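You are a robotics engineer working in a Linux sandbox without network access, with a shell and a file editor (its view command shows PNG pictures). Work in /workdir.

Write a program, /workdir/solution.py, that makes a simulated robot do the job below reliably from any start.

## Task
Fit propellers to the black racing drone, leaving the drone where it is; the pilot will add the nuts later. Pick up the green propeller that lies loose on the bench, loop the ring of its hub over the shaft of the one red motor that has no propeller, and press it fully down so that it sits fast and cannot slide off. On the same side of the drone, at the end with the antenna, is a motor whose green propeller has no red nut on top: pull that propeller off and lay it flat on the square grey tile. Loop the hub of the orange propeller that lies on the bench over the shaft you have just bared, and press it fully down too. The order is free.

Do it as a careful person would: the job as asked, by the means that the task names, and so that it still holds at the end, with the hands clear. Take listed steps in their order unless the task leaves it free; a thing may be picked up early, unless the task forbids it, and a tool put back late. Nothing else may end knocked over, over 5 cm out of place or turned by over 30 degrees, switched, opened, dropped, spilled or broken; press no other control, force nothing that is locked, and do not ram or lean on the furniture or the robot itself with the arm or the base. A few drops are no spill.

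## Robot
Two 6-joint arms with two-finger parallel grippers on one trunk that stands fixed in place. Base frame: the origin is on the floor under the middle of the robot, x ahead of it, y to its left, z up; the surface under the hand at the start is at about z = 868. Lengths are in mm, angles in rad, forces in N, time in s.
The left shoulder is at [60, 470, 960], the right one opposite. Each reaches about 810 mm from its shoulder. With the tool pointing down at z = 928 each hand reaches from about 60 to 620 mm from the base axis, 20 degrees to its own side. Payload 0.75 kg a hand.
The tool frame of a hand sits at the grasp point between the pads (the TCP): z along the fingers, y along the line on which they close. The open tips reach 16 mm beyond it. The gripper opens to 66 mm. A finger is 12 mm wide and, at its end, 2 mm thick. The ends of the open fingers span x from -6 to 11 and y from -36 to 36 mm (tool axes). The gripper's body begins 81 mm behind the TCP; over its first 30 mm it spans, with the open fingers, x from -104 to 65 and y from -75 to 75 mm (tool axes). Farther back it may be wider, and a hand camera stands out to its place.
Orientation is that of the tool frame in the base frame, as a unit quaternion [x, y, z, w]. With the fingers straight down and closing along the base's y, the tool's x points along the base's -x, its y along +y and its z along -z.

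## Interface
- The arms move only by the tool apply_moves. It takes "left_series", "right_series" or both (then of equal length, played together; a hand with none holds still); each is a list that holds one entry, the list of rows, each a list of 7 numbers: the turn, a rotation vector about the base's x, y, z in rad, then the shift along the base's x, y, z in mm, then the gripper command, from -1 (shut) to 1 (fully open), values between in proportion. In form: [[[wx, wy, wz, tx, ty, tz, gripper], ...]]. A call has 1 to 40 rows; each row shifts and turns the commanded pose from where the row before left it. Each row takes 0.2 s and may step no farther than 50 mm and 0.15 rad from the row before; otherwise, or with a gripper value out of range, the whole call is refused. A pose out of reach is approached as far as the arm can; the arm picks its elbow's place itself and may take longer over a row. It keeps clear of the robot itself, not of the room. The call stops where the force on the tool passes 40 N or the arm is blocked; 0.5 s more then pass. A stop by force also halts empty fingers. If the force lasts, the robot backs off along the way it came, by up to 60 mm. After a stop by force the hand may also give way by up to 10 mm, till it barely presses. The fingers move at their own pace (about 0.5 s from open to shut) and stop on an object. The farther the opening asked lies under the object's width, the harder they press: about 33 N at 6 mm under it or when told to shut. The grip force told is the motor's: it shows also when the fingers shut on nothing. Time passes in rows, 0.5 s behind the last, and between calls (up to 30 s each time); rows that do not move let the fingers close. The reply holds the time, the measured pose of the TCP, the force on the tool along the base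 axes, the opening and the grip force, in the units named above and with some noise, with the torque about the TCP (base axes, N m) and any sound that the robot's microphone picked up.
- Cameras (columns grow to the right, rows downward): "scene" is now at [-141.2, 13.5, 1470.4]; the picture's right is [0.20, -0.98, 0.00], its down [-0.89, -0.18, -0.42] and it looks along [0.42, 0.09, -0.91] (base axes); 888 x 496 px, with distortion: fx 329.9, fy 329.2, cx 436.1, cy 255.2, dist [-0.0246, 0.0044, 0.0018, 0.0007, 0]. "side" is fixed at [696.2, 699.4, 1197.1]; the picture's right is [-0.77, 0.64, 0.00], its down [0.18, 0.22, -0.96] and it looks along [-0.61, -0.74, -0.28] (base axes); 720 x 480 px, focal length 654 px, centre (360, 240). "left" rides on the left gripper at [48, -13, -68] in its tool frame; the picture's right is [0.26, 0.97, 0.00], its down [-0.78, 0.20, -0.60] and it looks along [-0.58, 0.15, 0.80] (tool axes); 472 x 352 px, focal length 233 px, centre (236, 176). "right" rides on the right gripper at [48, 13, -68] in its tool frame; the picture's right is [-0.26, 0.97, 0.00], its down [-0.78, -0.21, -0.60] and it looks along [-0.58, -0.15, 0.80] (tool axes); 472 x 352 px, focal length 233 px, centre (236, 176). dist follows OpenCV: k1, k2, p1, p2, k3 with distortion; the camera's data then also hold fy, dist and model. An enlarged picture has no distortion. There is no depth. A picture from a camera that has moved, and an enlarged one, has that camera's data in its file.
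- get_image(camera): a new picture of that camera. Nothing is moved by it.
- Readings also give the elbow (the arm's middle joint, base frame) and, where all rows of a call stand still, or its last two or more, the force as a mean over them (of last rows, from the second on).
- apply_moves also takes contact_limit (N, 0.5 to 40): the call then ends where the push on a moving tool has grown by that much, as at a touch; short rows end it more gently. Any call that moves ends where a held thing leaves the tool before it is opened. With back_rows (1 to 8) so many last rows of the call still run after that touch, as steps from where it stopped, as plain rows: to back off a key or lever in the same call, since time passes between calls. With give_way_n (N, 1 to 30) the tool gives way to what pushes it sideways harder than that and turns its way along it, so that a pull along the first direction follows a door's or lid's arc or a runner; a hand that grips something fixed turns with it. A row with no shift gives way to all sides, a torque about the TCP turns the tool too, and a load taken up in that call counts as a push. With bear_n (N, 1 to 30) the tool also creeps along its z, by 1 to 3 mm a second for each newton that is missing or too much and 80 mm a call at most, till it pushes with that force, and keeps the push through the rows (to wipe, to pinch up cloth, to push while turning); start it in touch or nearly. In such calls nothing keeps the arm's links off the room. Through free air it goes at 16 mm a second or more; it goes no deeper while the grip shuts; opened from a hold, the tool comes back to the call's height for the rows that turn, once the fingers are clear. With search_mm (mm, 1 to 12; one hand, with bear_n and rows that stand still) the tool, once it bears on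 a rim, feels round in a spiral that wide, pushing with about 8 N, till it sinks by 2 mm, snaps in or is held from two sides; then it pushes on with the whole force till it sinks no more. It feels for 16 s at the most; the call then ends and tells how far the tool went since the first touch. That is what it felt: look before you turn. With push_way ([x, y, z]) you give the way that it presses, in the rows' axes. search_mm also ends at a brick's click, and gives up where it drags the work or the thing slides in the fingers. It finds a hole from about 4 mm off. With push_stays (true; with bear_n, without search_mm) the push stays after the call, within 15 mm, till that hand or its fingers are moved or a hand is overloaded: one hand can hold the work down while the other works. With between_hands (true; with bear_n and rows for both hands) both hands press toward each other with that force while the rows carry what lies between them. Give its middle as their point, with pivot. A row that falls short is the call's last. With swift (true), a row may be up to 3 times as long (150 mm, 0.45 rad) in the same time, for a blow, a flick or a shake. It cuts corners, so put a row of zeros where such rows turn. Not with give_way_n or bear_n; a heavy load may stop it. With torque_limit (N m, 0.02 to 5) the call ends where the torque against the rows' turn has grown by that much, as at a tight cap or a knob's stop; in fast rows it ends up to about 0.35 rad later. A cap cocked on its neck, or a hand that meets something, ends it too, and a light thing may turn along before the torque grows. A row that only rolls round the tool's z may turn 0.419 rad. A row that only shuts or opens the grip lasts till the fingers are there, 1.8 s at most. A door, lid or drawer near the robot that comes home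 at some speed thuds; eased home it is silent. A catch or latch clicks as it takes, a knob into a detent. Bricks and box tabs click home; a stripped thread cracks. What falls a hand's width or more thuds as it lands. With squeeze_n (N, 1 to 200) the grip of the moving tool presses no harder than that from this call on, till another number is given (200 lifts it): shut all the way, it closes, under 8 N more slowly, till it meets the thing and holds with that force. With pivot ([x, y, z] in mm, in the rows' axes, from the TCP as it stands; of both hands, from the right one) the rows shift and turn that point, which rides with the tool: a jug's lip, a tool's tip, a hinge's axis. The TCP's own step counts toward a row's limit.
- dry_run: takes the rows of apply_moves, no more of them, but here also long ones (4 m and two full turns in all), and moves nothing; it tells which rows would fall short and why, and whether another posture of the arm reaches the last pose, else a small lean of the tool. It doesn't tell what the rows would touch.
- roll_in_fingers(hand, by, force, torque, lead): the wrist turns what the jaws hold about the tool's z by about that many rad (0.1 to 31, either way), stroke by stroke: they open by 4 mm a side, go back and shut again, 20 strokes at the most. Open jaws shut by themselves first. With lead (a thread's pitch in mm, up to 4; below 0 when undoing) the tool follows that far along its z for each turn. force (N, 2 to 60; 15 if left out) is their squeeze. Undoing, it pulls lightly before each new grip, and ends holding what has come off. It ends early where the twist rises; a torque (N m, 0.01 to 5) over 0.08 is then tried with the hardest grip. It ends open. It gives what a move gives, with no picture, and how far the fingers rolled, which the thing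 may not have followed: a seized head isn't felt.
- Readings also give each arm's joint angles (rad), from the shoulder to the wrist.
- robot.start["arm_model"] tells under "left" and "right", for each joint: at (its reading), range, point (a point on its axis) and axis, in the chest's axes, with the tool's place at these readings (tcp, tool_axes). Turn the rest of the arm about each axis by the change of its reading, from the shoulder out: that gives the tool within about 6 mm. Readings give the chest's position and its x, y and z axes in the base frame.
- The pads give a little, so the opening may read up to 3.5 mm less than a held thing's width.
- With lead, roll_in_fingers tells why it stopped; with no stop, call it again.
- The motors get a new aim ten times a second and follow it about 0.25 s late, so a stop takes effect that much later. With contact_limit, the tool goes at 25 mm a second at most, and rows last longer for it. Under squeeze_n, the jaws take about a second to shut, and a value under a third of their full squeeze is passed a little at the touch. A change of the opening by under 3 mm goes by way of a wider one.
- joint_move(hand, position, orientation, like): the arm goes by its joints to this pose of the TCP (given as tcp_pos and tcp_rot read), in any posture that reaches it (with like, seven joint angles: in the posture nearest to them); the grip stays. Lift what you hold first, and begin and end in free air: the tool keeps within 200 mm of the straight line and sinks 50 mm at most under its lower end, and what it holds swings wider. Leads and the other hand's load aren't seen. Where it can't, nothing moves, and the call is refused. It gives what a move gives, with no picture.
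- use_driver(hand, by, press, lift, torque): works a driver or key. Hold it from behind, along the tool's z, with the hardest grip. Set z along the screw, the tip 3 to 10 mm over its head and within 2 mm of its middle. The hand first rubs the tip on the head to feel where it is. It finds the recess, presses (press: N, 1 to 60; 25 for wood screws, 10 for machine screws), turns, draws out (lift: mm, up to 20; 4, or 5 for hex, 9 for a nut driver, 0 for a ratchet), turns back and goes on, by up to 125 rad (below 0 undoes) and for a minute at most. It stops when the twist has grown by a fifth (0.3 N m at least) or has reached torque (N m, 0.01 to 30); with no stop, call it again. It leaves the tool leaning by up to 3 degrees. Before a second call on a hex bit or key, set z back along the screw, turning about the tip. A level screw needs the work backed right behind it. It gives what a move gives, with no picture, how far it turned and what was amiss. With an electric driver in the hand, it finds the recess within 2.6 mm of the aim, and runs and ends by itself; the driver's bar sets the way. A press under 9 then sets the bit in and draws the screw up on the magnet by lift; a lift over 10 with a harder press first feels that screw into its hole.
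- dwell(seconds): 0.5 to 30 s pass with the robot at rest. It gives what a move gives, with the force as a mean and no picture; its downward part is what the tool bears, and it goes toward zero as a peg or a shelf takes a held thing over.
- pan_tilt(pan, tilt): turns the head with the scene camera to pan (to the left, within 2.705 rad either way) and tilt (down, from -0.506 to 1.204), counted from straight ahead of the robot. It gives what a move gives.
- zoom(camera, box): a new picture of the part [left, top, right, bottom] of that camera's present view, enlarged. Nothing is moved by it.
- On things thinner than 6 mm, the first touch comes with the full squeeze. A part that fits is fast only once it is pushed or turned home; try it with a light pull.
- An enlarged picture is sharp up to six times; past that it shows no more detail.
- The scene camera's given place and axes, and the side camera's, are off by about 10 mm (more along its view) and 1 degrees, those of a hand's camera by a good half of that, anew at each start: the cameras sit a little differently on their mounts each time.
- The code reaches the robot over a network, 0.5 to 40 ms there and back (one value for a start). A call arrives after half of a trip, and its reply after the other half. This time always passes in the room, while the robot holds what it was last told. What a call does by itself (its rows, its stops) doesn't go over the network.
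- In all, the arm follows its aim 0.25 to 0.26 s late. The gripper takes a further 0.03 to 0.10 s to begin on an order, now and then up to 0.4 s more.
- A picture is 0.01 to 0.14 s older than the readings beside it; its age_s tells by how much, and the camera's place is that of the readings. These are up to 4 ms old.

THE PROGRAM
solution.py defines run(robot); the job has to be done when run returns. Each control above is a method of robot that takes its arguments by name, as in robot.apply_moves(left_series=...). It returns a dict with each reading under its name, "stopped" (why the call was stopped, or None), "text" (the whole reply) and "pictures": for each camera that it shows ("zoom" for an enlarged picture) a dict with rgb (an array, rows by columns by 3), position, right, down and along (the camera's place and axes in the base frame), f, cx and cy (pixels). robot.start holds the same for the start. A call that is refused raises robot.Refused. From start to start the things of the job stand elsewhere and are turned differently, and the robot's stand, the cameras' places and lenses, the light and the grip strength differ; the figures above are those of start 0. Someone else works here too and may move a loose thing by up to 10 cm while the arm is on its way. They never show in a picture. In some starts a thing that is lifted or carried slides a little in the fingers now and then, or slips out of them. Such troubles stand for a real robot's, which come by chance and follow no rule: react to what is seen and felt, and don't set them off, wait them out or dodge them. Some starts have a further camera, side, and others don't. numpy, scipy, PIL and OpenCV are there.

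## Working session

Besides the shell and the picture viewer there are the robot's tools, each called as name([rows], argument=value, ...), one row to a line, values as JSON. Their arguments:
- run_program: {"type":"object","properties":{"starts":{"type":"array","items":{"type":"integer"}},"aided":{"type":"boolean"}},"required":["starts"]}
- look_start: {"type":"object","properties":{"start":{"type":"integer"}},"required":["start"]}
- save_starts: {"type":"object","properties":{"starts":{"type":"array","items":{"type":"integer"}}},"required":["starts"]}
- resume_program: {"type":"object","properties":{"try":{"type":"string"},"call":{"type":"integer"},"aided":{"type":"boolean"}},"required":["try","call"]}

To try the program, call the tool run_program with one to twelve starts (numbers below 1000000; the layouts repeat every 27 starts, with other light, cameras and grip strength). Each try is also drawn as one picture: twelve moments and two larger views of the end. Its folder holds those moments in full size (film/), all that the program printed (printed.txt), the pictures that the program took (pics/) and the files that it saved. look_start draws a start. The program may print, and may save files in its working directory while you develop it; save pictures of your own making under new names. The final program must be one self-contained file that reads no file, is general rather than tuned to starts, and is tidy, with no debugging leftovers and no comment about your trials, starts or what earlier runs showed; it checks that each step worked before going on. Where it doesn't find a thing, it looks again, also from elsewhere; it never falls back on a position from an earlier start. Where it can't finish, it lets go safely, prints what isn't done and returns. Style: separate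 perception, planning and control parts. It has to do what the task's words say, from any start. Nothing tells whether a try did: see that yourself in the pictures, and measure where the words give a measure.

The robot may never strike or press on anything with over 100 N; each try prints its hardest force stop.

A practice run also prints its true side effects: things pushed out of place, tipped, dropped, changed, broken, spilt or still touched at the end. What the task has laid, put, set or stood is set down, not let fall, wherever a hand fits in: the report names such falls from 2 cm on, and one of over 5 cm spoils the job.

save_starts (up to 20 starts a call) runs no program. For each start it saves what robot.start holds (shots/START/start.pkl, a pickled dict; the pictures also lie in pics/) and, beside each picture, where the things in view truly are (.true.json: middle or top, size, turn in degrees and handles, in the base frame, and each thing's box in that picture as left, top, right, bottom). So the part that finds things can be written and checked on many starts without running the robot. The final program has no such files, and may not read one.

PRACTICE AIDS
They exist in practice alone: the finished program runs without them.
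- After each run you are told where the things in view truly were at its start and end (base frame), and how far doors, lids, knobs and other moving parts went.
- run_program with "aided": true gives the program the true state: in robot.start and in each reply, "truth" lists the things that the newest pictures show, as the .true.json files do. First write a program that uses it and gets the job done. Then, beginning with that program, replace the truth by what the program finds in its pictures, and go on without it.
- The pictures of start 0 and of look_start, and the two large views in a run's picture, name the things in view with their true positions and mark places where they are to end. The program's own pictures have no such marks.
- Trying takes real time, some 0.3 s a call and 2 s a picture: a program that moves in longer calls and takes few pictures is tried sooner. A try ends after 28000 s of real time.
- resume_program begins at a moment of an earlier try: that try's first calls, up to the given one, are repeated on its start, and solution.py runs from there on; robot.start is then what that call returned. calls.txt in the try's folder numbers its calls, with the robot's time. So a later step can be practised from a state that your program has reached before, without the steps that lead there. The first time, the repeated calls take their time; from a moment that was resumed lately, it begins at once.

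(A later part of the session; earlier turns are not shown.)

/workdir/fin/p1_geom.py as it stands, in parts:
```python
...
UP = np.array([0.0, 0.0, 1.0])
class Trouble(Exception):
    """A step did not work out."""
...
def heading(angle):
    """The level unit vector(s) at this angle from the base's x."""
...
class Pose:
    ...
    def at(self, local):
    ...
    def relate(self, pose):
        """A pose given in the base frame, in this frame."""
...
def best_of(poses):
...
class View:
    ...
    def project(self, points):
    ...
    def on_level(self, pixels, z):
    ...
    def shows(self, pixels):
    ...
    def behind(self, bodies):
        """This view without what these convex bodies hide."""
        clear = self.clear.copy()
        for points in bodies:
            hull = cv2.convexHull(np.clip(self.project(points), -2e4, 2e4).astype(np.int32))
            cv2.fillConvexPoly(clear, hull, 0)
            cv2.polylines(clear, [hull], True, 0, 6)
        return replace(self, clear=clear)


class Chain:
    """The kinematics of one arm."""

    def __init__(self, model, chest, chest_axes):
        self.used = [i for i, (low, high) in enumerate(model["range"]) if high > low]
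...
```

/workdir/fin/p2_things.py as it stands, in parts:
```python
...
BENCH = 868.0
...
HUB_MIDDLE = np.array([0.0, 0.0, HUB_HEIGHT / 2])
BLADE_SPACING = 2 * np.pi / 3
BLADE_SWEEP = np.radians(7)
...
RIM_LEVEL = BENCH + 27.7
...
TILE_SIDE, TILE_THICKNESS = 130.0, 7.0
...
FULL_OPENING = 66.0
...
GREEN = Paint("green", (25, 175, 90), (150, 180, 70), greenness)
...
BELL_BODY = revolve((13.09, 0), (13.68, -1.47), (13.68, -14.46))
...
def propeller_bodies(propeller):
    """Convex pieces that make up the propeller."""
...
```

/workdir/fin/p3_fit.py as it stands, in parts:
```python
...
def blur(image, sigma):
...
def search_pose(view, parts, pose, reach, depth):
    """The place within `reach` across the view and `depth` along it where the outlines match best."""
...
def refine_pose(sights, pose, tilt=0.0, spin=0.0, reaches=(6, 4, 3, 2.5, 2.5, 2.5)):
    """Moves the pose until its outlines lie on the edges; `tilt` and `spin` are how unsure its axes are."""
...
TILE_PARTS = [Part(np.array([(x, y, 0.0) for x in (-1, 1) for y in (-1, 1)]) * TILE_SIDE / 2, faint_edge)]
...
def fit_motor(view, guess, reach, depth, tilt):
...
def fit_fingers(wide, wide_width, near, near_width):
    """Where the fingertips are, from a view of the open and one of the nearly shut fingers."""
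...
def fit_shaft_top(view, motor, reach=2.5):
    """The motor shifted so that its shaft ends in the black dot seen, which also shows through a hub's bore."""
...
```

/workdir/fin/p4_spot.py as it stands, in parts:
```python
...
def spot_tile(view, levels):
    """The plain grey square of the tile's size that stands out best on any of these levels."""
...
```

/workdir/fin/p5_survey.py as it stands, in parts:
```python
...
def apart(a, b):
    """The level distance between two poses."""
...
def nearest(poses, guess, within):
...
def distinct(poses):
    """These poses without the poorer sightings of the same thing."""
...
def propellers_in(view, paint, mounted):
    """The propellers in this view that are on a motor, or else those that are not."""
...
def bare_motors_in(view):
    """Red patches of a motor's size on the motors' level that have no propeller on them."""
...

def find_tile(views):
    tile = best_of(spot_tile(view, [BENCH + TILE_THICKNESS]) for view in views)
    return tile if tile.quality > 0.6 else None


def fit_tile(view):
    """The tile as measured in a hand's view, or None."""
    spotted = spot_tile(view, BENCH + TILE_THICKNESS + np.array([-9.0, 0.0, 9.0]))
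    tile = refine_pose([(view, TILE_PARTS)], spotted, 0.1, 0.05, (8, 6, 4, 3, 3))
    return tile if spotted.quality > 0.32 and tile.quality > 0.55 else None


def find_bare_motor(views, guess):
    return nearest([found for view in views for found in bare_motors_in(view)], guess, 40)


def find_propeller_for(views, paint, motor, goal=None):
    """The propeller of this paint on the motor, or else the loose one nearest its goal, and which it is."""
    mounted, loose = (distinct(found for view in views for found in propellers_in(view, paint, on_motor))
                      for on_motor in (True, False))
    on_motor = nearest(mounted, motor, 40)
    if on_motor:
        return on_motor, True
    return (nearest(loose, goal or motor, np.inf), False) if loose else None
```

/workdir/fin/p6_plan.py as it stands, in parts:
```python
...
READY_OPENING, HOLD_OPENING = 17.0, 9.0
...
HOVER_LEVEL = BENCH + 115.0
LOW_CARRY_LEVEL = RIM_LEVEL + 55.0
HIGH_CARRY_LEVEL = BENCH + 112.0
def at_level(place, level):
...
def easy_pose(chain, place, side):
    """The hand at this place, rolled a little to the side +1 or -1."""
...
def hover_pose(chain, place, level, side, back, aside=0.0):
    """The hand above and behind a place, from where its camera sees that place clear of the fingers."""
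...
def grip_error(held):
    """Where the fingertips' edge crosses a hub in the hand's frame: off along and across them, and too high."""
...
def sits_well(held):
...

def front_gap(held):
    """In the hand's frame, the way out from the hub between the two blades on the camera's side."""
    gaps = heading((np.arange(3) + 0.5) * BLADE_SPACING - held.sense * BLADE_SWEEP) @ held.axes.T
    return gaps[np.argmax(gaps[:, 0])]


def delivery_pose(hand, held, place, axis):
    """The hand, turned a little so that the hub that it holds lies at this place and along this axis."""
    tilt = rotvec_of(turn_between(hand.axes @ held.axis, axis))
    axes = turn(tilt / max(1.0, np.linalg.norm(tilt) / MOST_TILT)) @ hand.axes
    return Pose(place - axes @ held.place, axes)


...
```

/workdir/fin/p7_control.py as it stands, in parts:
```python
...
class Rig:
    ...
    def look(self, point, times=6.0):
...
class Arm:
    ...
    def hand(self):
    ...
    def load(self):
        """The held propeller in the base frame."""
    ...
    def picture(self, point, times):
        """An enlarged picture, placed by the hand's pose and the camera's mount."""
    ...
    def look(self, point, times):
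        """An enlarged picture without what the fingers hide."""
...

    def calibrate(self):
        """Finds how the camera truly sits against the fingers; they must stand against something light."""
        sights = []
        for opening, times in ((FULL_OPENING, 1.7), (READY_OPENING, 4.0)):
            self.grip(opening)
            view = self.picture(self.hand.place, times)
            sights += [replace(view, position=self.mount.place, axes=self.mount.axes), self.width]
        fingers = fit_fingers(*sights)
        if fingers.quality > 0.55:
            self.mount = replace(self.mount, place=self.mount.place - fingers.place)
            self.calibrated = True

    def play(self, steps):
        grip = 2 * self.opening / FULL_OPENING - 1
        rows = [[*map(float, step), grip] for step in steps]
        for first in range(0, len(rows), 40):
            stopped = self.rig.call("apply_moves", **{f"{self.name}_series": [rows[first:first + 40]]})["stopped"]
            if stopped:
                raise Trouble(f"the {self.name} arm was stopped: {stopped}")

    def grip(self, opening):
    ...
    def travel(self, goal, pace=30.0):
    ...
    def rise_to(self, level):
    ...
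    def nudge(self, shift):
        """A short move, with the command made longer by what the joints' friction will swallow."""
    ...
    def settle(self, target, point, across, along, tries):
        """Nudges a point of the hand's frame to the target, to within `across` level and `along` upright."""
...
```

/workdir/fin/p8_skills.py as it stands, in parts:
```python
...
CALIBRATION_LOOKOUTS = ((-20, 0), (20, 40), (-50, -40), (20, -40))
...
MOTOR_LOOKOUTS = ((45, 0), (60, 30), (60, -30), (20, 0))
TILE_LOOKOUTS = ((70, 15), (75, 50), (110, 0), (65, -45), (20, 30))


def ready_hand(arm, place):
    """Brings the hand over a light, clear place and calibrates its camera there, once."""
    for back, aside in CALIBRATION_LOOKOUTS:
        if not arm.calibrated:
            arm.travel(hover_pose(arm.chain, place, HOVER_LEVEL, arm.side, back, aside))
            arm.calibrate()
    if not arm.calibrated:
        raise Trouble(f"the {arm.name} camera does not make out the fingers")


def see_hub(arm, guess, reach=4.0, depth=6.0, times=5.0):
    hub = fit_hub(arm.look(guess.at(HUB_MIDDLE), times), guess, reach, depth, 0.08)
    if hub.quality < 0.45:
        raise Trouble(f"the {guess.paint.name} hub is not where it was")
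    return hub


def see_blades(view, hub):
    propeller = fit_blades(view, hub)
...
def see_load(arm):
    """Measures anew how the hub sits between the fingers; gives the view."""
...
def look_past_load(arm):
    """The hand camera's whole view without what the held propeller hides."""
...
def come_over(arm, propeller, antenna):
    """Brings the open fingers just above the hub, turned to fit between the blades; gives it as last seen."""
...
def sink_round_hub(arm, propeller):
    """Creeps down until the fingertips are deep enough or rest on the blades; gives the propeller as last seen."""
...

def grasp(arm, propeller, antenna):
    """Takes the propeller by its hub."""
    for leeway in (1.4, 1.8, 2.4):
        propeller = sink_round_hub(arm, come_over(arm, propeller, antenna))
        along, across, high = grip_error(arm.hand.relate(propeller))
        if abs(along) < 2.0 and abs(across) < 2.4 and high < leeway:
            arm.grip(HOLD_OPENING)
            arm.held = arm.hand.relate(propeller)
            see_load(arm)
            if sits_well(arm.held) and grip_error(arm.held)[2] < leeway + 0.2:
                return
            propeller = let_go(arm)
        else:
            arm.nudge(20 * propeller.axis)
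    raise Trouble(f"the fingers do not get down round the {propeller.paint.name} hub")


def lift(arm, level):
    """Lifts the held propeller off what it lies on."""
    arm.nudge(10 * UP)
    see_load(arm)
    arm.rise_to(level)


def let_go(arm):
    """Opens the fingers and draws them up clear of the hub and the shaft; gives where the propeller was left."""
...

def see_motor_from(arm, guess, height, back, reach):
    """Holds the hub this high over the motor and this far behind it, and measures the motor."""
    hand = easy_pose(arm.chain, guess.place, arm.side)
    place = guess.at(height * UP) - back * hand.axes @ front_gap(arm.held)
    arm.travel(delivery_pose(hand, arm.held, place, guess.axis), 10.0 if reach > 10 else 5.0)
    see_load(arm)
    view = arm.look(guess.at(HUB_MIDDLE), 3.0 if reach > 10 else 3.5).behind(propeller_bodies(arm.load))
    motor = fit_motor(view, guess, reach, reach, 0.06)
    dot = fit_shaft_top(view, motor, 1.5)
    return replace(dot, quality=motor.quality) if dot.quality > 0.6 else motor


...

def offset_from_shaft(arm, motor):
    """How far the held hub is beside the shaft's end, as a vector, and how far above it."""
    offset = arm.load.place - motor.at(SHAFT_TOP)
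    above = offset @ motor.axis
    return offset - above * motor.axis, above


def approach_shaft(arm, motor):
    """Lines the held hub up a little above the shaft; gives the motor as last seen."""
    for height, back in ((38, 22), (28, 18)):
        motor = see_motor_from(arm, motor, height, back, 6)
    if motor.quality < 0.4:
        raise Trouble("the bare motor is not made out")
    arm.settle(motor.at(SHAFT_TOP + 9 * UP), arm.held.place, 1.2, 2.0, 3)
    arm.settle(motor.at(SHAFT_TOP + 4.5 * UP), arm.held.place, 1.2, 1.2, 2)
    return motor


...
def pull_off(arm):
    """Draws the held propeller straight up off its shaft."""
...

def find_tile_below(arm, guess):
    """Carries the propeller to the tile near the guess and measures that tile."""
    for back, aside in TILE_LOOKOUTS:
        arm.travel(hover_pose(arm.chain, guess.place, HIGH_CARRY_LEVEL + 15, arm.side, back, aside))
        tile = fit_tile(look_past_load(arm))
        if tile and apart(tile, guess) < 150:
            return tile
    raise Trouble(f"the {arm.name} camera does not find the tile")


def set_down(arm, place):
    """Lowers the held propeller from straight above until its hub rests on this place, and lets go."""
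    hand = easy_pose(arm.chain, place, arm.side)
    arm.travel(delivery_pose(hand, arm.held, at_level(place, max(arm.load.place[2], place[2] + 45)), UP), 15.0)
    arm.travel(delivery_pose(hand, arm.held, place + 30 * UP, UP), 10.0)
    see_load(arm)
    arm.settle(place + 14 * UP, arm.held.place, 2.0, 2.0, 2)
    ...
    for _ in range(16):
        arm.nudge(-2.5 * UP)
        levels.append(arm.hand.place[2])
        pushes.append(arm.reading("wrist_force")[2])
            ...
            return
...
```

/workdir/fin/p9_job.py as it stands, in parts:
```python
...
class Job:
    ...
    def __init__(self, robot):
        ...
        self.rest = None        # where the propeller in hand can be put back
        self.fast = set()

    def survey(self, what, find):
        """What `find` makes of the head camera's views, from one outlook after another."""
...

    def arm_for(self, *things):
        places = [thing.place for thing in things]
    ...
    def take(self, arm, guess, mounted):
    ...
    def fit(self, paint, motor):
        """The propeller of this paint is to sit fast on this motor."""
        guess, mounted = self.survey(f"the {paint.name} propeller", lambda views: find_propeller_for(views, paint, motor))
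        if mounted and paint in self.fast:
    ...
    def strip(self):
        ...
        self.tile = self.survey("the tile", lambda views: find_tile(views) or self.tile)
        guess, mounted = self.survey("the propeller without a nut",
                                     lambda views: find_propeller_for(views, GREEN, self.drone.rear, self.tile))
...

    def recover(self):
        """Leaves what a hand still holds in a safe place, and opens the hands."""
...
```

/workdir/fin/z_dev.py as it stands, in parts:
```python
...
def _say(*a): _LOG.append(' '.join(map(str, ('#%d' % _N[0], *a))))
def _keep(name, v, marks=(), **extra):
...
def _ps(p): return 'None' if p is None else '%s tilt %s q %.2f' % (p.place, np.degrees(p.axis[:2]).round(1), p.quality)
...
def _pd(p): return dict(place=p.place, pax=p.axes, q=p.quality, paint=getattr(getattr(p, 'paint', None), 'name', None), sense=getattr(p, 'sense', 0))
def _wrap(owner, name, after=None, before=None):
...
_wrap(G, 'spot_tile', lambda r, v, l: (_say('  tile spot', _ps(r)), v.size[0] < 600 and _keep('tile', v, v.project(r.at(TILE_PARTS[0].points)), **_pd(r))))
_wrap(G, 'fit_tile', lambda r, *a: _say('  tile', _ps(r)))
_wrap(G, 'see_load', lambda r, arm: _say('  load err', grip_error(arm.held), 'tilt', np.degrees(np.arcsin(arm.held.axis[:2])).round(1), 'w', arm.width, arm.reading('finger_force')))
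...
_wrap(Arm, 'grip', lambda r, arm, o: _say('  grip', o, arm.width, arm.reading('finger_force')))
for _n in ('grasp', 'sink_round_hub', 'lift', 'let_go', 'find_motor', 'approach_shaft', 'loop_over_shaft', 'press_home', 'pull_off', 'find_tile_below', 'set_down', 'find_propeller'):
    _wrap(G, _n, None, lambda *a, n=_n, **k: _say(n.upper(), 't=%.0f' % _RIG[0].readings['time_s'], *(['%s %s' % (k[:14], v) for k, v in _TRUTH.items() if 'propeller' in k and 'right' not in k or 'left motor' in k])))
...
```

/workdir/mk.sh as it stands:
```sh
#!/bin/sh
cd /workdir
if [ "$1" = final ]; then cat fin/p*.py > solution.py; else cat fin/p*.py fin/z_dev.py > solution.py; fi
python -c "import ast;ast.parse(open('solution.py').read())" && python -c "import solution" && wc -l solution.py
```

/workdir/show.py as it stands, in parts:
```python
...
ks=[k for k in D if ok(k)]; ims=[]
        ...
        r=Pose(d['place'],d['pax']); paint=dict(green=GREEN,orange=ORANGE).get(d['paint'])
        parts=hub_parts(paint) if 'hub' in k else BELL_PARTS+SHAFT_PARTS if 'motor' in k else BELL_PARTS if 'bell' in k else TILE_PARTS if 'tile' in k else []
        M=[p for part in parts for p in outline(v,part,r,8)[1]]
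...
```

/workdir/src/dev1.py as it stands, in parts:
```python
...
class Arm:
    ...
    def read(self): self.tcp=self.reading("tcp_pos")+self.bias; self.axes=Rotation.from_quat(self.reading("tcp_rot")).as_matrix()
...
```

View /workdir/v/a.jpg

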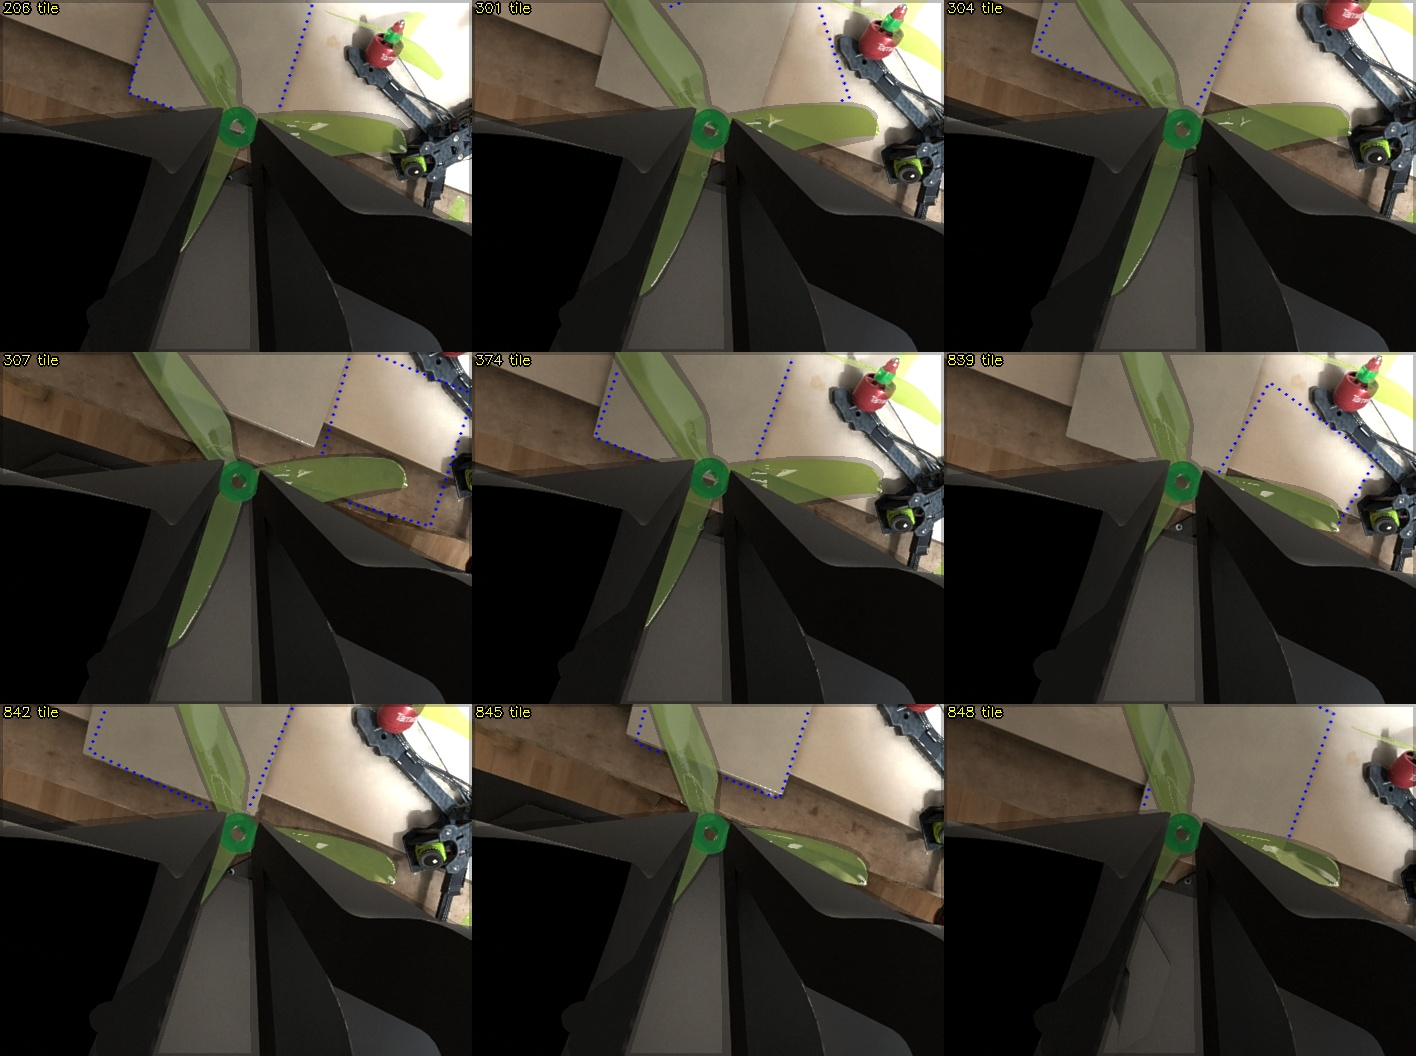

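```bash
cd /workdir && cp -r fin fin_v1 && python - <<'EOF'
import re
def sub(f, a, b):
    s=open(f).read(); assert s.count(a)==1, (f, a[:60], s.count(a)); open(f,'w').write(s.replace(a,b))
def between(f, start, end, new):
    s=open(f).read(); i=s.index(start); j=s.index(end,i) if end else len(s); open(f,'w').write(s[:i]+new+s[j:])

# geometry
sub('fin/p1_geom.py','''        return replace(self, clear=clear)
''','''        return replace(self, clear=clear)

    def without(self, tint):
        """This view without what has this tint."""
        tinted = cv2.dilate((tint(cv2.blur(self.rgb, (3, 3))) > 0.5).astype(np.uint8), np.ones((5, 5), np.uint8))
        return replace(self, clear=self.clear * (1 - tinted))
''')
# survey
between('fin/p5_survey.py','def find_tile(views):','def find_bare_motor','''def find_tile(views):
    tile = best_of(spot_tile(view.without(greenness), [BENCH + TILE_THICKNESS]) for view in views)
    return tile if tile.quality > 0.6 else None


def trace_tile(view, guess):
    """The tile as measured in a hand's view if it lies near the guess, or None."""
    view = view.without(greenness)
    tile = refine_pose([(view, TILE_PARTS)], search_pose(view, TILE_PARTS, guess, 20, 10), 0.1, 0.05, (8, 6, 4, 3, 3))
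    return tile if tile.quality > 0.6 else None


def fit_tile(view):
    """The tile as measured in a hand's view wherever it lies, or None."""
    spotted = spot_tile(view.without(greenness), BENCH + TILE_THICKNESS + np.array([-9.0, 0.0, 9.0]))
    return trace_tile(view, spotted) if spotted.quality > 0.3 else None


''')
between('fin/p5_survey.py','def find_propeller_for',None,'''def find_propeller_for(views, paint, motor, goal, others):
    """The propeller of this paint on the motor, or else the loose one nearest its goal that is none of the others."""
    mounted, loose = (distinct(found for view in views for found in propellers_in(view, paint, on_motor))
                      for on_motor in (True, False))
    on_motor = nearest(mounted, motor, 40)
    if on_motor:
        return on_motor, True
    lying = nearest([found for found in loose if not nearest(others, found, 30)], goal, np.inf)
    return (lying, False) if lying else None
''')
# plan
between('fin/p6_plan.py','def front_gap','def delivery_pose','''def seen_through_gap(held, eye, out, depth):
    """In the hand's frame, the spot `depth` under the held hub that the eye sees between two blades, `out` from it."""
    gaps = heading((np.arange(3) + 0.5) * BLADE_SPACING - held.sense * BLADE_SWEEP) @ held.axes.T
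    sight = held.at(HUB_MIDDLE) + out * gaps[np.argmax(gaps[:, 0])] - eye
    return replace(held, place=eye + sight * (held.at(-depth * UP) - eye).dot(held.axis) / sight.dot(held.axis))


''')
# control
between('fin/p7_control.py','    def calibrate(self):','    def play(','''    def see_fingers(self):
        """Where the camera, as it is taken to sit, sees the fingertips; they must stand against something light."""
        sights = []
        for opening, times in ((FULL_OPENING, 1.7), (READY_OPENING, 4.0)):
            self.grip(opening)
            view = self.picture(self.hand.place, times)
            sights += [replace(view, position=self.mount.place, axes=self.mount.axes), self.width]
        return fit_fingers(*sights)

    def calibrate(self, fingers):
        self.mount = replace(self.mount, place=self.mount.place - fingers.place)
        self.calibrated = True

''')
# skills
f='fin/p8_skills.py'
sub(f,'TILE_LOOKOUTS = ((70, 15), (75, 50), (110, 0), (65, -45), (20, 30))','TILE_LOOKOUTS = ((20, 0), (50, 25), (0, -25))\nLADEN_TILE_LOOKOUTS = ((60, 10), (70, 45), (60, -40), (20, 30), (100, 0))')
between(f,'def ready_hand','def see_hub','''def ready_hand(arm, place):
    """Brings the hand over a light, clear place and calibrates its camera there, once."""
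    if arm.calibrated:
        return
    sightings = []
    for back, aside in CALIBRATION_LOOKOUTS:
        arm.travel(hover_pose(arm.chain, place, HOVER_LEVEL, arm.side, back, aside))
        fingers = arm.see_fingers()
        alike = [earlier for earlier in sightings if np.linalg.norm(earlier.place - fingers.place) < 0.8]
        best = best_of([fingers, *alike])
        if best.quality > (0.35 if alike else 0.6):
            arm.calibrate(best)
            return
        sightings.append(fingers)
    raise Trouble(f"the {arm.name} camera does not make out the fingers")


''')
between(f,'def grasp(','def lift(','''def grasp(arm, propeller, antenna):
    """Takes the propeller by its hub, anew until the grip is deep enough to hold."""
    for leeway in (1.35, 1.35, 1.5, 1.5, 1.7):
        propeller = sink_round_hub(arm, come_over(arm, propeller, antenna))
        along, across, high = grip_error(arm.hand.relate(propeller))
        if abs(along) < 2.6 and abs(across) < 2.4 and high < leeway:
            arm.grip(HOLD_OPENING)
            arm.held = arm.hand.relate(propeller)
            see_load(arm)
            if sits_well(arm.held) and grip_error(arm.held)[2] < leeway:
                return
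            propeller = let_go(arm)
        else:
            arm.nudge(20 * propeller.axis)
    raise Trouble(f"the fingers do not get down round the {propeller.paint.name} hub")


''')
between(f,'def see_motor_from','def offset_from_shaft','''def see_motor_from(arm, guess, height, out, reach):
    """Holds the hub this high over the motor, which shows between two blades, and measures the motor.

    Unless both bell and shaft are clearly seen, it gives the guess with no quality, turned toward what was seen.
    """
    spot = seen_through_gap(arm.held, arm.mount.place, out, height)
    arm.travel(delivery_pose(easy_pose(arm.chain, guess.place, arm.side), spot, guess.place, guess.axis),
               10.0 if reach > 10 else 5.0)
    arm.settle(guess.place, spot.place, 3.0, 7.0, 1)
    see_load(arm)
    view = arm.look(guess.at(HUB_MIDDLE), 3.0 if reach > 10 else 3.5).behind(propeller_bodies(arm.load))
    motor = fit_motor(view, guess, reach, reach, 0.06)
    dot = fit_shaft_top(view, motor, 1.5)
    in_sight = view.shows(view.project(motor.at(BELL_BODY))).mean()
    if motor.quality > 0.45 and dot.quality > 0.6 and in_sight > 0.5 and abs(motor.place[2] - RIM_LEVEL) < 15:
        return dot
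    if motor.quality > 0.35 and reach > 10:
        guess = replace(guess, place=view.on_level(view.project(motor.place), guess.place[2]))
    return replace(guess, quality=0.0)


def find_motor(arm, guess):
    """Carries the propeller to the bare motor near the guess and measures that motor."""
    for back, aside in MOTOR_LOOKOUTS:
        arm.travel(hover_pose(arm.chain, guess.place, LOW_CARRY_LEVEL + 5, arm.side, back, aside))
        motor = nearest(bare_motors_in(look_past_load(arm)), guess, 60)
        for out in (22, 26, 19) if motor else ():
            motor = see_motor_from(arm, motor, 46, out, 15)
            if motor.quality:
                return motor
    raise Trouble(f"the {arm.name} camera does not find the bare motor")


''')
sub(f,'''    for height, back in ((38, 22), (28, 18)):
        motor = see_motor_from(arm, motor, height, back, 6)
    if motor.quality < 0.4:
        raise Trouble("the bare motor is not made out")
''','''    for height, out in ((30, 19), (33, 22), (38, 20)):
        motor = see_motor_from(arm, motor, height, out, 6)
        if motor.quality:
            break
    else:
        raise Trouble("the bare motor is not made out")
''')
between(f,'def find_tile_below','def set_down','''def measure_tile(arm, guess):
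    """Looks down between the open fingers for the tile near the guess, and measures it from close above."""
    for back, aside in TILE_LOOKOUTS:
        arm.travel(hover_pose(arm.chain, guess.place, HOVER_LEVEL + 20, arm.side, back, aside))
        arm.grip(FULL_OPENING)
        view = arm.look(guess.place, 1.05)
        tile = trace_tile(view, guess) or fit_tile(view)
        if tile and apart(tile, guess) < 60:
            arm.travel(hover_pose(arm.chain, tile.place, tile.place[2] + 50, arm.side, 0), 15.0)
            tile = trace_tile(arm.look(tile.place, 1.05), tile) or tile
            arm.grip(READY_OPENING)
            arm.rise_to(HOVER_LEVEL + 20)
            return tile
    arm.grip(READY_OPENING)
    raise Trouble(f"the {arm.name} camera does not find the tile")


def carry_to_tile(arm, tile):
    """Carries the propeller to the measured tile; gives where two sightings agree that the tile now lies."""
    sightings = [tile]
    for back, aside in LADEN_TILE_LOOKOUTS:
        arm.travel(hover_pose(arm.chain, tile.place, HIGH_CARRY_LEVEL + 15, arm.side, back, aside))
        view = look_past_load(arm)
        seen = trace_tile(view, tile) or fit_tile(view)
        if seen and nearest(sightings, seen, 25):
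            return nearest(sightings, seen, 25)
        if seen and apart(seen, tile) < 125:
            sightings.append(seen)
    raise Trouble("the tile is no longer where it was")


''')
sub(f,'''        arm.nudge(-2.5 * UP)
        levels''','''        arm.nudge(at_level(0.5 * (place - arm.load.place), -2.5))
        levels''')
# job
f='fin/p9_job.py'
sub(f,'''        self.fast = set()
''','''        self.sightings = {}     # where each propeller was last seen
        self.fast = set()
''')
sub(f,'''    def arm_for(''','''    def locate(self, name, paint, motor, goal):
        """Where the propeller of this name is, and whether it is on the motor."""
        others = [sighting for other, sighting in self.sightings.items() if other != name]
        self.sightings[name], mounted = self.survey(
            f"the {name} propeller", lambda views: find_propeller_for(views, paint, motor, goal, others))
        return self.sightings[name], mounted

    def arm_for(''')
sub(f,'''self.survey(f"the {paint.name} propeller", lambda views: find_propeller_for(views, paint, motor))''','self.locate(paint.name, paint, motor, motor)')
between(f,'        guess, mounted = self.survey("the propeller without a nut"','    def recover','''        guess, mounted = self.locate("rear", GREEN, self.drone.rear, self.tile)
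        if not mounted and apart(guess, self.tile) < TILE_SIDE / 4:
            return True
        arm = self.arm_for(guess, self.tile)
        ready_hand(arm, self.tile.place)
        tile = measure_tile(arm, self.tile)
        self.take(arm, guess, mounted)
        if mounted:
            pull_off(arm)
        self.rest = tile
        lift(arm, HIGH_CARRY_LEVEL)
        set_down(arm, carry_to_tile(arm, tile).place)
        return False

''')
f='fin/z_dev.py'
sub(f,"'find_tile_below',","'carry_to_tile', 'measure_tile',")
sub(f,"_wrap(G, 'fit_tile', lambda r, *a: _say('  tile', _ps(r)))","_wrap(G, 'trace_tile', lambda r, v, g: (_say('  tile', _ps(r)), _keep('traced', v, v.project((r or g).at(TILE_PARTS[0].points)), guess=_pd(g), **_pd(r or g))))")
EOF
sed -i "s/TILE_PARTS if 'tile' in k else/TILE_PARTS if 'tile' in k or 'traced' in k else/" show.py
./mk.sh; cat > t12.py <<'EOF'
from fv import *
for s in range(6):
    D=load(f'025_start{s}'); ks=[k for k in D if 'scene' in k]
    out=[]
    for k in ks[::2][::max(1,len(ks)//16)]:
        v=view(D[k]); a=spot_tile(v,[875]); b=spot_tile(v.without(greenness),[875])
        out.append('%s (%.0f,%.0f) %.2f/%.2f'%(k.split()[1],*b.place[:2],a.quality,b.quality))
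    print(s,'; '.join(out))
EOF
python t12.py
```

```text
1584 solution.py
0 5 (313,388) 0.89/0.89; 15 (313,386) 0.86/0.86; 239 (313,388) 0.86/0.86; 243 (313,388) 0.83/0.83; 312 (313,384) 0.40/0.79; 316 (313,384) 0.40/0.79; 471 (313,384) 0.42/0.80; 475 (313,384) 0.43/0.80
1 5 (365,421) 0.88/0.88; 15 (365,421) 0.87/0.87; 146 (365,421) 0.87/0.87; 230 (365,423) 0.37/0.82; 234 (365,421) 0.37/0.81; 352 (365,421) 0.36/0.81; 463 (365,421) 0.37/0.81; 467 (365,421) 0.37/0.81; 471 (365,421) 0.37/0.82
2 5 (391,374) 0.95/0.95; 13 (391,374) 0.94/0.94; 15 (391,374) 0.94/0.94; 164 (391,374) 0.94/0.94; 166 (391,372) 0.94/0.94; 168 (391,374) 0.94/0.94; 246 (391,370) 0.48/0.80; 248 (391,370) 0.48/0.79; 250 (391,372) 0.48/0.79; 252 (391,372) 0.48/0.79; 368 (391,372) 0.48/0.79; 370 (391,372) 0.48/0.79; 372 (391,372) 0.48/0.79; 374 (391,372) 0.48/0.79; 376 (391,370) 0.49/0.79
3 5 (341,381) 0.92/0.92; 15 (341,383) 0.92/0.92; 79 (339,383) 0.92/0.92; 197 (341,381) 0.93/0.93; 272 (341,379) 0.43/0.78; 276 (341,379) 0.43/0.79; 408 (341,379) 0.44/0.79; 412 (341,379) 0.44/0.79; 416 (341,379) 0.44/0.78
4 5 (295,384) 0.90/0.90; 148 (296,384) 0.90/0.90; 225 (296,384) 0.43/0.80; 323 (296,384) 0.90/0.90; 464 (297,387) 0.43/0.75; 552 (297,387) 0.42/0.77; 770 (297,387) 0.37/0.75; 866 (299,387) 0.38/0.81; 1035 (299,387) 0.37/0.78; 1121 (299,387) 0.37/0.78
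5 5 (371,441) 0.84/0.84; 143 (373,444) 0.91/0.91; 187 (369,443) 0.86/0.86; 318 (370,441) 0.46/0.71; 615 (367,442) 0.89/0.89; 663 (371,443) 0.87/0.87; 703 (371,442) 0.86/0.86; 743 (371,443) 0.87/0.87
```

```bash
cd /workdir && ./mk.sh && grep -c "_exp" solution.py; grep -n "def measure_tile\|def carry_to_tile\|def seen_through_gap\|def locate" solution.py
```

```text
1584 solution.py
0
808:def seen_through_gap(held, eye, out, depth):
1304:def measure_tile(arm, guess):
1321:def carry_to_tile(arm, tile):
1401:    def locate(self, name, paint, motor, goal):
```

run_program(starts=[3,4,5,13])

```text
start 3: the program ran to its end; ended at 622 s after 418 calls; force stops 0; side effects: none; picture: runs/027_start3/film.png
truly, at the start (base frame, mm): front left motor middle [233.0, 89.0, 889.0], turned to -0.0 degrees (shut 0.0, open 360.0); rear left propeller middle [360.0, -25.0, 901.0], turned -90.0 degrees; fireproof tile middle [349.0, 375.0, 871.0], turned -90.0 degrees; rear left motor middle [348.0, -30.0, 889.0], turned to -0.0 degrees (shut 0.0, open 360.0); front left propeller middle [355.0, -172.0, 873.0], turned -30.0 degrees; racing drone middle [371.0, 99.0, 887.0], turned -135.0 degrees; drone antenna middle [454.0, 41.0, 940.0], turned -135.0 degrees; anticlockwise spare propeller middle [389.0, -285.0, 873.0], turned -90.0 degrees; front right propeller nut middle [407.0, 244.0, 905.0], turned -85.0 degrees; front right propeller middle [400.0, 255.0, 899.0], turned -85.0 degrees; front right motor middle [395.0, 239.0, 890.0], turned to -0.0 degrees (shut 0.0, open 360.0); drone battery socket middle [446.0, 11.0, 889.0], turned to -0.0 degrees (shut 0.0, open 25.0); plywood strip middle [502.0, -133.0, 877.0], turned -117.0 degrees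; rear right propeller nut middle [498.0, 112.0, 908.0], turned -90.0 degrees; rear right propeller middle [497.0, 98.0, 901.0], turned -90.0 degrees; rear right motor middle [498.0, 112.0, 889.0], turned to -0.0 degrees (shut 0.0, open 360.0)
truly, at the end (base frame, mm): front left motor middle [236.0, 88.0, 889.0], turned to -14.1 degrees (shut 0.0, open 360.0); rear left propeller middle [358.0, 381.0, 879.0], turned -49.0 degrees; fireproof tile middle [349.0, 375.0, 871.0], turned -90.0 degrees; rear left motor middle [351.0, -30.0, 889.0], turned to -13.6 degrees (shut 0.0, open 360.0); front right propeller nut middle [410.0, 243.0, 905.0], turned -85.0 degrees; front right propeller middle [402.0, 255.0, 899.0], turned -85.0 degrees; front right motor middle [398.0, 239.0, 890.0], turned to -0.0 degrees (shut 0.0, open 360.0); front left propeller middle [235.0, 100.0, 901.0], turned 27.0 degrees; racing drone middle [374.0, 98.0, 887.0], turned -135.0 degrees; pencil middle [470.0, 460.0, 872.0], turned -30.0 degrees; rear right propeller nut middle [500.0, 112.0, 908.0], turned -90.0 degrees; rear right propeller middle [499.0, 97.0, 901.0], turned -90.0 degrees; drone antenna middle [456.0, 40.0, 940.0], turned -135.0 degrees; rear right motor middle [500.0, 112.0, 889.0], turned to -0.1 degrees (shut 0.0, open 360.0); anticlockwise spare propeller middle [344.0, -40.0, 901.0], turned -62.0 degrees; plywood strip middle [502.0, -133.0, 877.0], turned -117.0 degrees
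truly, parts that move: front left motor turns from 0 (shut) to 360 (open) degrees: -0 at the start, -14.1 to -0 on the way, -14.1 at the end; rear left motor turns from 0 (shut) to 360 (open) degrees: -0 at the start, -13.8 to -0 on the way, -13.6 at the end; front right motor turns from 0 (shut) to 360 (open) degrees: -0 at the start, -0 to -0 on the way, -0 at the end; drone battery socket turns from 0 (shut) to 25 (open) degrees: -0 at the start, -0.2 to -0 on the way, -0.2 at the end; rear right motor turns from 0 (shut) to 360 (open) degrees: -0 at the start, -0.1 to -0 on the way, -0.1 at the end; tape measure hook slides from 0 (shut) to 50 (open) mm: -0 at the start, -0 to -0 on the way, -0 at the end; kitchen scale tare button slides from 0 (shut) to 2 (open) mm: -0 at the start, -0 to -0 on the way, -0 at the end
Done: fitting the green propeller.
Done: laying the rear propeller on the tile.
Done: fitting the orange propeller.
END t=615 calls 418 cpu 40
#129 heard: snap; #186 heard: pop; #277 STOP stopped in row 7 (right hand): the held thing left the tool; the comma; #277 heard: thud; #277 TROUBLE the right arm was stopped: stopped in row 7 (right hand): th; #278 TROUBLE the orange propeller has left the fingers; #402 heard: snap

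start 4: the program ran to its end; ended at 486 s after 341 calls; force stops 0; side effects: none; picture: runs/027_start4/film.png
truly, at the start (base frame, mm): front left motor middle [183.0, 89.0, 889.0], turned to -0.0 degrees (shut 0.0, open 360.0); rear left propeller middle [310.0, -25.0, 901.0], turned -90.0 degrees; fireproof tile middle [299.0, 375.0, 871.0], turned -90.0 degrees; rear left motor middle [298.0, -30.0, 889.0], turned to -0.0 degrees (shut 0.0, open 360.0); drone antenna middle [404.0, 40.0, 940.0], turned -135.0 degrees; racing drone middle [321.0, 99.0, 887.0], turned -135.0 degrees; rear right propeller nut middle [448.0, 112.0, 908.0], turned -90.0 degrees; front right propeller nut middle [357.0, 244.0, 905.0], turned -85.0 degrees; front right propeller middle [350.0, 255.0, 899.0], turned -85.0 degrees; rear right propeller middle [447.0, 97.0, 901.0], turned -90.0 degrees; front right motor middle [345.0, 239.0, 890.0], turned to -0.0 degrees (shut 0.0, open 360.0); rear right motor middle [448.0, 112.0, 889.0], turned to -0.0 degrees (shut 0.0, open 360.0); drone battery socket middle [396.0, 11.0, 889.0], turned to -0.0 degrees (shut 0.0, open 25.0); tape wad middle [485.0, 151.0, 871.0], turned -90.0 degrees; front left propeller middle [305.0, -172.0, 873.0], turned -30.0 degrees; sanding sponge middle [529.0, 215.0, 881.0]
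truly, at the end (base frame, mm): front left motor middle [184.0, 88.0, 889.0], turned to -14.0 degrees (shut 0.0, open 360.0); rear left propeller middle [323.0, 403.0, 879.0], turned -28.0 degrees; fireproof tile middle [324.0, 395.0, 871.0], turned -90.0 degrees; rear left motor middle [298.0, -31.0, 889.0], turned to 18.1 degrees (shut 0.0, open 360.0); front right propeller nut middle [358.0, 243.0, 905.0], turned -86.0 degrees; front right propeller middle [350.0, 254.0, 899.0], turned -86.0 degrees; front right motor middle [346.0, 238.0, 890.0], turned to 0.0 degrees (shut 0.0, open 360.0); rear right propeller nut middle [448.0, 111.0, 908.0], turned -90.0 degrees; racing drone middle [322.0, 98.0, 887.0], turned -135.0 degrees; pencil middle [420.0, 460.0, 872.0], turned -30.0 degrees; rear right propeller middle [447.0, 96.0, 901.0], turned -90.0 degrees; drone antenna middle [404.0, 39.0, 940.0], turned -135.0 degrees; rear right motor middle [448.0, 111.0, 889.0], turned to 0.0 degrees (shut 0.0, open 360.0); tape measure middle [504.0, -196.0, 881.0], turned -114.0 degrees; tape measure hook middle [517.0, -216.0, 881.0], slid to -0.0 (shut 0.0, open 50.0); sanding sponge middle [529.0, 215.0, 881.0]
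truly, parts that move: front left motor turns from 0 (shut) to 360 (open) degrees: -0 at the start, -14 to -0 on the way, -14 at the end; rear left motor turns from 0 (shut) to 360 (open) degrees: -0 at the start, -5 to 18.1 on the way, 18.1 at the end; front right motor turns from 0 (shut) to 360 (open) degrees: -0 at the start, -0 to -0 on the way, 0 at the end; rear right motor turns from 0 (shut) to 360 (open) degrees: -0 at the start, -0 to -0 on the way, 0 at the end; drone battery socket turns from 0 (shut) to 25 (open) degrees: -0 at the start, -0.2 to -0 on the way, -0.2 at the end; tape measure hook slides from 0 (shut) to 50 (open) mm: -0 at the start, -0 to -0 on the way, -0 at the end; kitchen scale tare button slides from 0 (shut) to 2 (open) mm: -0 at the start, -0 to -0 on the way, -0 at the end
Done: fitting the green propeller.
Done: laying the rear propeller on the tile.
Done: fitting the orange propeller.
END t=481 calls 341 cpu 35
#106 heard: snap; #175 heard: pop; #325 heard: snap

start 5: the program ran to its end; ended at 904 s after 577 calls; force stops 0; side effects: none; picture: runs/027_start5/film.png
truly, at the start (base frame, mm): front left motor middle [233.0, 139.0, 889.0], turned to -0.0 degrees (shut 0.0, open 360.0); rear left propeller middle [360.0, 25.0, 901.0], turned -90.0 degrees; fireproof tile middle [349.0, 425.0, 871.0], turned -90.0 degrees; rear left motor middle [348.0, 20.0, 889.0], turned to -0.0 degrees (shut 0.0, open 360.0); front right propeller nut middle [407.0, 294.0, 905.0], turned -85.0 degrees; front right propeller middle [400.0, 305.0, 899.0], turned -85.0 degrees; front right motor middle [395.0, 289.0, 890.0], turned to -0.0 degrees (shut 0.0, open 360.0); racing drone middle [371.0, 149.0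, 887.0], turned -135.0 degrees; front left propeller middle [355.0, -122.0, 873.0], turned -30.0 degrees; drone antenna middle [454.0, 90.0, 940.0], turned -135.0 degrees; rear right propeller nut middle [498.0, 162.0, 908.0], turned -90.0 degrees; rear right propeller middle [497.0, 147.0, 901.0], turned -90.0 degrees; rear right motor middle [498.0, 162.0, 889.0], turned to -0.0 degrees (shut 0.0, open 360.0); drone battery socket middle [446.0, 61.0, 889.0], turned to -0.0 degrees (shut 0.0, open 25.0); anticlockwise spare propeller middle [389.0, -235.0, 873.0], turned -90.0 degrees; tape wad middle [535.0, 201.0, 871.0], turned -90.0 degrees
truly, at the end (base frame, mm): front left motor middle [233.0, 141.0, 889.0], turned to 1.0 degrees (shut 0.0, open 360.0); rear left propeller middle [352.0, 435.0, 879.0], turned -34.0 degrees; fireproof tile middle [349.0, 425.0, 871.0], turned -90.0 degrees; rear left motor middle [346.0, 20.0, 889.0], turned to 22.4 degrees (shut 0.0, open 360.0); front right propeller nut middle [409.0, 293.0, 905.0], turned -86.0 degrees; front right propeller middle [402.0, 305.0, 899.0], turned -86.0 degrees; front right motor middle [397.0, 289.0, 890.0], turned to 0.0 degrees (shut 0.0, open 360.0); front left propeller middle [231.0, 153.0, 901.0], turned 32.0 degrees; racing drone middle [371.0, 149.0, 887.0], turned -136.0 degrees; drone antenna middle [453.0, 89.0, 940.0], turned -136.0 degrees; rear right propeller nut middle [498.0, 160.0, 908.0], turned -91.0 degrees; rear right propeller middle [496.0, 145.0, 901.0], turned -91.0 degrees; rear right motor middle [498.0, 160.0, 889.0], turned to 0.0 degrees (shut 0.0, open 360.0); tape wad middle [535.0, 201.0, 871.0], turned -90.0 degrees; sanding sponge middle [579.0, 265.0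, 881.0]; pencil middle [470.0, 510.0, 872.0], turned -30.0 degrees
truly, parts that move: front left motor turns from 0 (shut) to 360 (open) degrees: -0 at the start, -0.3 to 4.4 on the way, 1 at the end; rear left motor turns from 0 (shut) to 360 (open) degrees: -0 at the start, -0.3 to 22.4 on the way, 22.4 at the end; front right motor turns from 0 (shut) to 360 (open) degrees: -0 at the start, -0 to -0 on the way, 0 at the end; rear right motor turns from 0 (shut) to 360 (open) degrees: -0 at the start, -0 to -0 on the way, 0 at the end; drone battery socket turns from 0 (shut) to 25 (open) degrees: -0 at the start, -0.2 to -0 on the way, -0.2 at the end; tape measure hook slides from 0 (shut) to 50 (open) mm: -0 at the start, -0 to -0 on the way, -0 at the end; kitchen scale tare button slides from 0 (shut) to 2 (open) mm: -0 at the start, -0 to -0 on the way, -0 at the end
Done: fitting the green propeller.
Done: laying the rear propeller on the tile.
Done: fitting the orange propeller.
END t=900 calls 577 cpu 50
#158 heard: snap; #221 heard: pop; #561 heard: snap

start 13: the program ran to its end; ended at 602 s after 396 calls; force stops 0; side effects: none; picture: runs/027_start13/film.png
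truly, at the start (base frame, mm): front left motor middle [233.0, 139.0, 889.0], turned to -0.0 degrees (shut 0.0, open 360.0); rear left propeller middle [360.0, 25.0, 901.0], turned -90.0 degrees; fireproof tile middle [349.0, 425.0, 871.0], turned -90.0 degrees; rear left motor middle [348.0, 20.0, 889.0], turned to -0.0 degrees (shut 0.0, open 360.0); front right propeller nut middle [407.0, 294.0, 905.0], turned -85.0 degrees; front right propeller middle [400.0, 305.0, 899.0], turned -85.0 degrees; front right motor middle [395.0, 289.0, 890.0], turned to -0.0 degrees (shut 0.0, open 360.0); front left propeller middle [355.0, -122.0, 873.0], turned -30.0 degrees; racing drone middle [371.0, 149.0, 887.0], turned -135.0 degrees; drone antenna middle [454.0, 90.0, 940.0], turned -135.0 degrees; rear right propeller nut middle [498.0, 162.0, 908.0], turned -90.0 degrees; rear right propeller middle [497.0, 147.0, 901.0], turned -90.0 degrees; anticlockwise spare propeller middle [389.0, -235.0, 873.0], turned -90.0 degrees; rear right motor middle [498.0, 162.0, 889.0], turned to -0.0 degrees (shut 0.0, open 360.0); drone battery socket middle [446.0, 61.0, 889.0], turned to -0.0 degrees (shut 0.0, open 25.0); plywood strip middle [502.0, -84.0, 877.0], turned -117.0 degrees
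truly, at the end (base frame, mm): front left motor middle [235.0, 140.0, 889.0], turned to -11.6 degrees (shut 0.0, open 360.0); rear left propeller middle [352.0, 432.0, 879.0], turned -37.0 degrees; fireproof tile middle [349.0, 425.0, 871.0], turned -90.0 degrees; rear left motor middle [350.0, 21.0, 889.0], turned to 20.5 degrees (shut 0.0, open 360.0); front right propeller nut middle [409.0, 295.0, 905.0], turned -85.0 degrees; front right propeller middle [401.0, 306.0, 899.0], turned -85.0 degrees; front right motor middle [397.0, 290.0, 890.0], turned to -0.0 degrees (shut 0.0, open 360.0); front left propeller middle [235.0, 152.0, 901.0], turned 27.0 degrees; racing drone middle [373.0, 150.0, 887.0], turned -135.0 degrees; drone antenna middle [456.0, 92.0, 940.0], turned -135.0 degrees; rear right propeller nut middle [500.0, 163.0, 908.0], turned -90.0 degrees; rear right propeller middle [498.0, 149.0, 901.0], turned -90.0 degrees; rear right motor middle [500.0, 163.0, 889.0], turned to 0.0 degrees (shut 0.0, open 360.0); tape wad middle [535.0, 201.0, 871.0], turned -90.0 degrees; anticlockwise spare propeller middle [344.0, 11.0, 901.0], turned -59.0 degrees; drone battery socket middle [448.0, 62.0, 889.0], turned to -0.2 degrees (shut 0.0, open 25.0)
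truly, parts that move: front left motor turns from 0 (shut) to 360 (open) degrees: -0 at the start, -12.7 to 0.1 on the way, -11.6 at the end; rear left motor turns from 0 (shut) to 360 (open) degrees: -0 at the start, -0 to 20.5 on the way, 20.5 at the end; front right motor turns from 0 (shut) to 360 (open) degrees: -0 at the start, -0 to -0 on the way, -0 at the end; rear right motor turns from 0 (shut) to 360 (open) degrees: -0 at the start, -0 to -0 on the way, 0 at the end; drone battery socket turns from 0 (shut) to 25 (open) degrees: -0 at the start, -0.2 to -0 on the way, -0.2 at the end; tape measure hook slides from 0 (shut) to 50 (open) mm: -0 at the start, -0 to -0 on the way, -0 at the end; kitchen scale tare button slides from 0 (shut) to 2 (open) mm: -0 at the start, -0 to -0 on the way, -0 at the end
Done: fitting the green propeller.
Done: laying the rear propeller on the tile.
Done: fitting the orange propeller.
END t=596 calls 396 cpu 38
#131 heard: snap; #202 heard: pop; #380 heard: snap
```

```bash
cd /workdir && grep -E "tile|TILE|SET_DOWN|LET_GO" runs/027_start4/log.txt | cut -c1-110; echo; awk '{n=substr($1,2)+0} n>=268 && n<=292' runs/027_start3/log.txt | grep -v -e creep -e 'bare \[' | cut -c1-130; sed -n '274,277p' runs/027_start3/calls.txt; python show.py 027_start4 "100-260:traced" 3 1.2
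```

```text
#107 LET_GO t=146
#116   tile spot [296.05 384.42 875.  ] tilt [0. 0.] q 0.91
#116   tile spot [ 617.96 -222.    875.  ] tilt [0. 0.] q 0.37
#128 MEASURE_TILE t=172
#131   tile [307.74 385.41 876.06] tilt [-2.8 -4.5] q 0.90
#133   tile [318.7  385.89 878.38] tilt [-0.8 -4.3] q 0.79
#184 CARRY_TO_TILE t=255
#187   tile None
#187   tile spot [342.64 397.1  884.  ] tilt [0. 0.] q 0.35
#187   tile [335.97 395.24 889.69] tilt [-1.2 -1.5] q 0.71
#187 SET_DOWN t=258
#197 LET_GO t=279
#204   tile spot [321.53 405.27 875.  ] tilt [0. 0.] q 0.82
#204   tile spot [ 617.96 -222.    875.  ] tilt [0. 0.] q 0.38
#326 LET_GO t=470
#337   tile spot [321.53 405.27 875.  ] tilt [0. 0.] q 0.83
#337   tile spot [ 617.96 -222.    875.  ] tilt [0. 0.] q 0.38

#270   hub [ 398.05 -283.71  866.26] tilt [ 3.4 -3.5] q 0.72
#271   hub [ 398.05 -283.71  866.26] tilt [ 3.4 -3.6] q 0.72
#271   SUNK [ 0.04 -0.11  0.33]
#272   grip 9.0 12.5 12.6
#273   hub [ 398.56 -283.76  866.5 ] tilt [ 2.1 -2.3] q 0.76
#273   load err [ 0.51 -0.    0.21] tilt [31.5  1.2] w 12.5 12.6
#273 LIFT t=405
#274     nudge [ 0.  0. 10.] got [-1.  -0.2 10. ] F [ 0.4 -2.1 -9.9]
#275   hub [ 397.58 -284.03  876.48] tilt [ 2.5 -1.5] q 0.76
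#275   load err [ 0.59 -0.01  0.29] tilt [30.6  1.1] w 12.5 12.3
#276   travel right [ 398. -284.  951.] miss [ 2.4  2.2 -1.9] rot 0.2
#276 FIND_MOTOR t=409
#277 STOP stopped in row 7 (right hand): the held thing left the tool; the comma
#277 heard: thud
#277 TROUBLE the right arm was stopped: stopped in row 7 (right hand): th
#278   hub [ 352.86 -175.13  953.47] tilt [ 1.5 -1.2] q 0.03
#278   hub [ 350.43 -167.76  953.74] tilt [ 1.7 -0.8] q 0.02
#278   hub [ 348.57 -166.33  954.35] tilt [ 1.6 -0.8] q 0.01
#278 TROUBLE the orange propeller has left the fingers
#279   grip 18.0 17.9 0.0
#280     nudge [ 0.  0. 15.] got [-0.8 -0.2 14.8] F [  0.2  -0.2 -10.2]
#281   travel right [ 355. -174. 1043.] miss [ 1.6  2.1 -0.8] rot 0.1
#282   travel right [ 330. -300. 1120.] miss [1.6 5.2 8.2] rot 1.3
#284   props ['orange', True] {} 
#284   props ['orange', True] {} 
#284   props ['orange', False] {} 
#284   props ['orange', False] {} (367,-190 0.60)
#286 FIND_PROPELLER t=417
#287   travel right [ 325. -206.  983.] miss [-1.  -5.4  9.9] rot 1.2
#288   props ['orange', False] {} (372,-196 0.81)
#289   hub [ 373.37 -195.42  863.72] tilt [-0.1  0.4] q 0.66
#290   blades 61.5 sense 1 q 0.93
#290 GRASP t=420
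#290   roll -33
#291   travel right [ 374. -195.  909.] miss [-6.  -2.4 -6.9] rot 1.3
#292   hub [ 372.84 -193.13  866.04] tilt [ 0.6 -1.6] q 0.70
274 407.0 s apply_moves
275 407.1 s zoom
276 408.7 s apply_moves
277 410.5 s apply_moves
```

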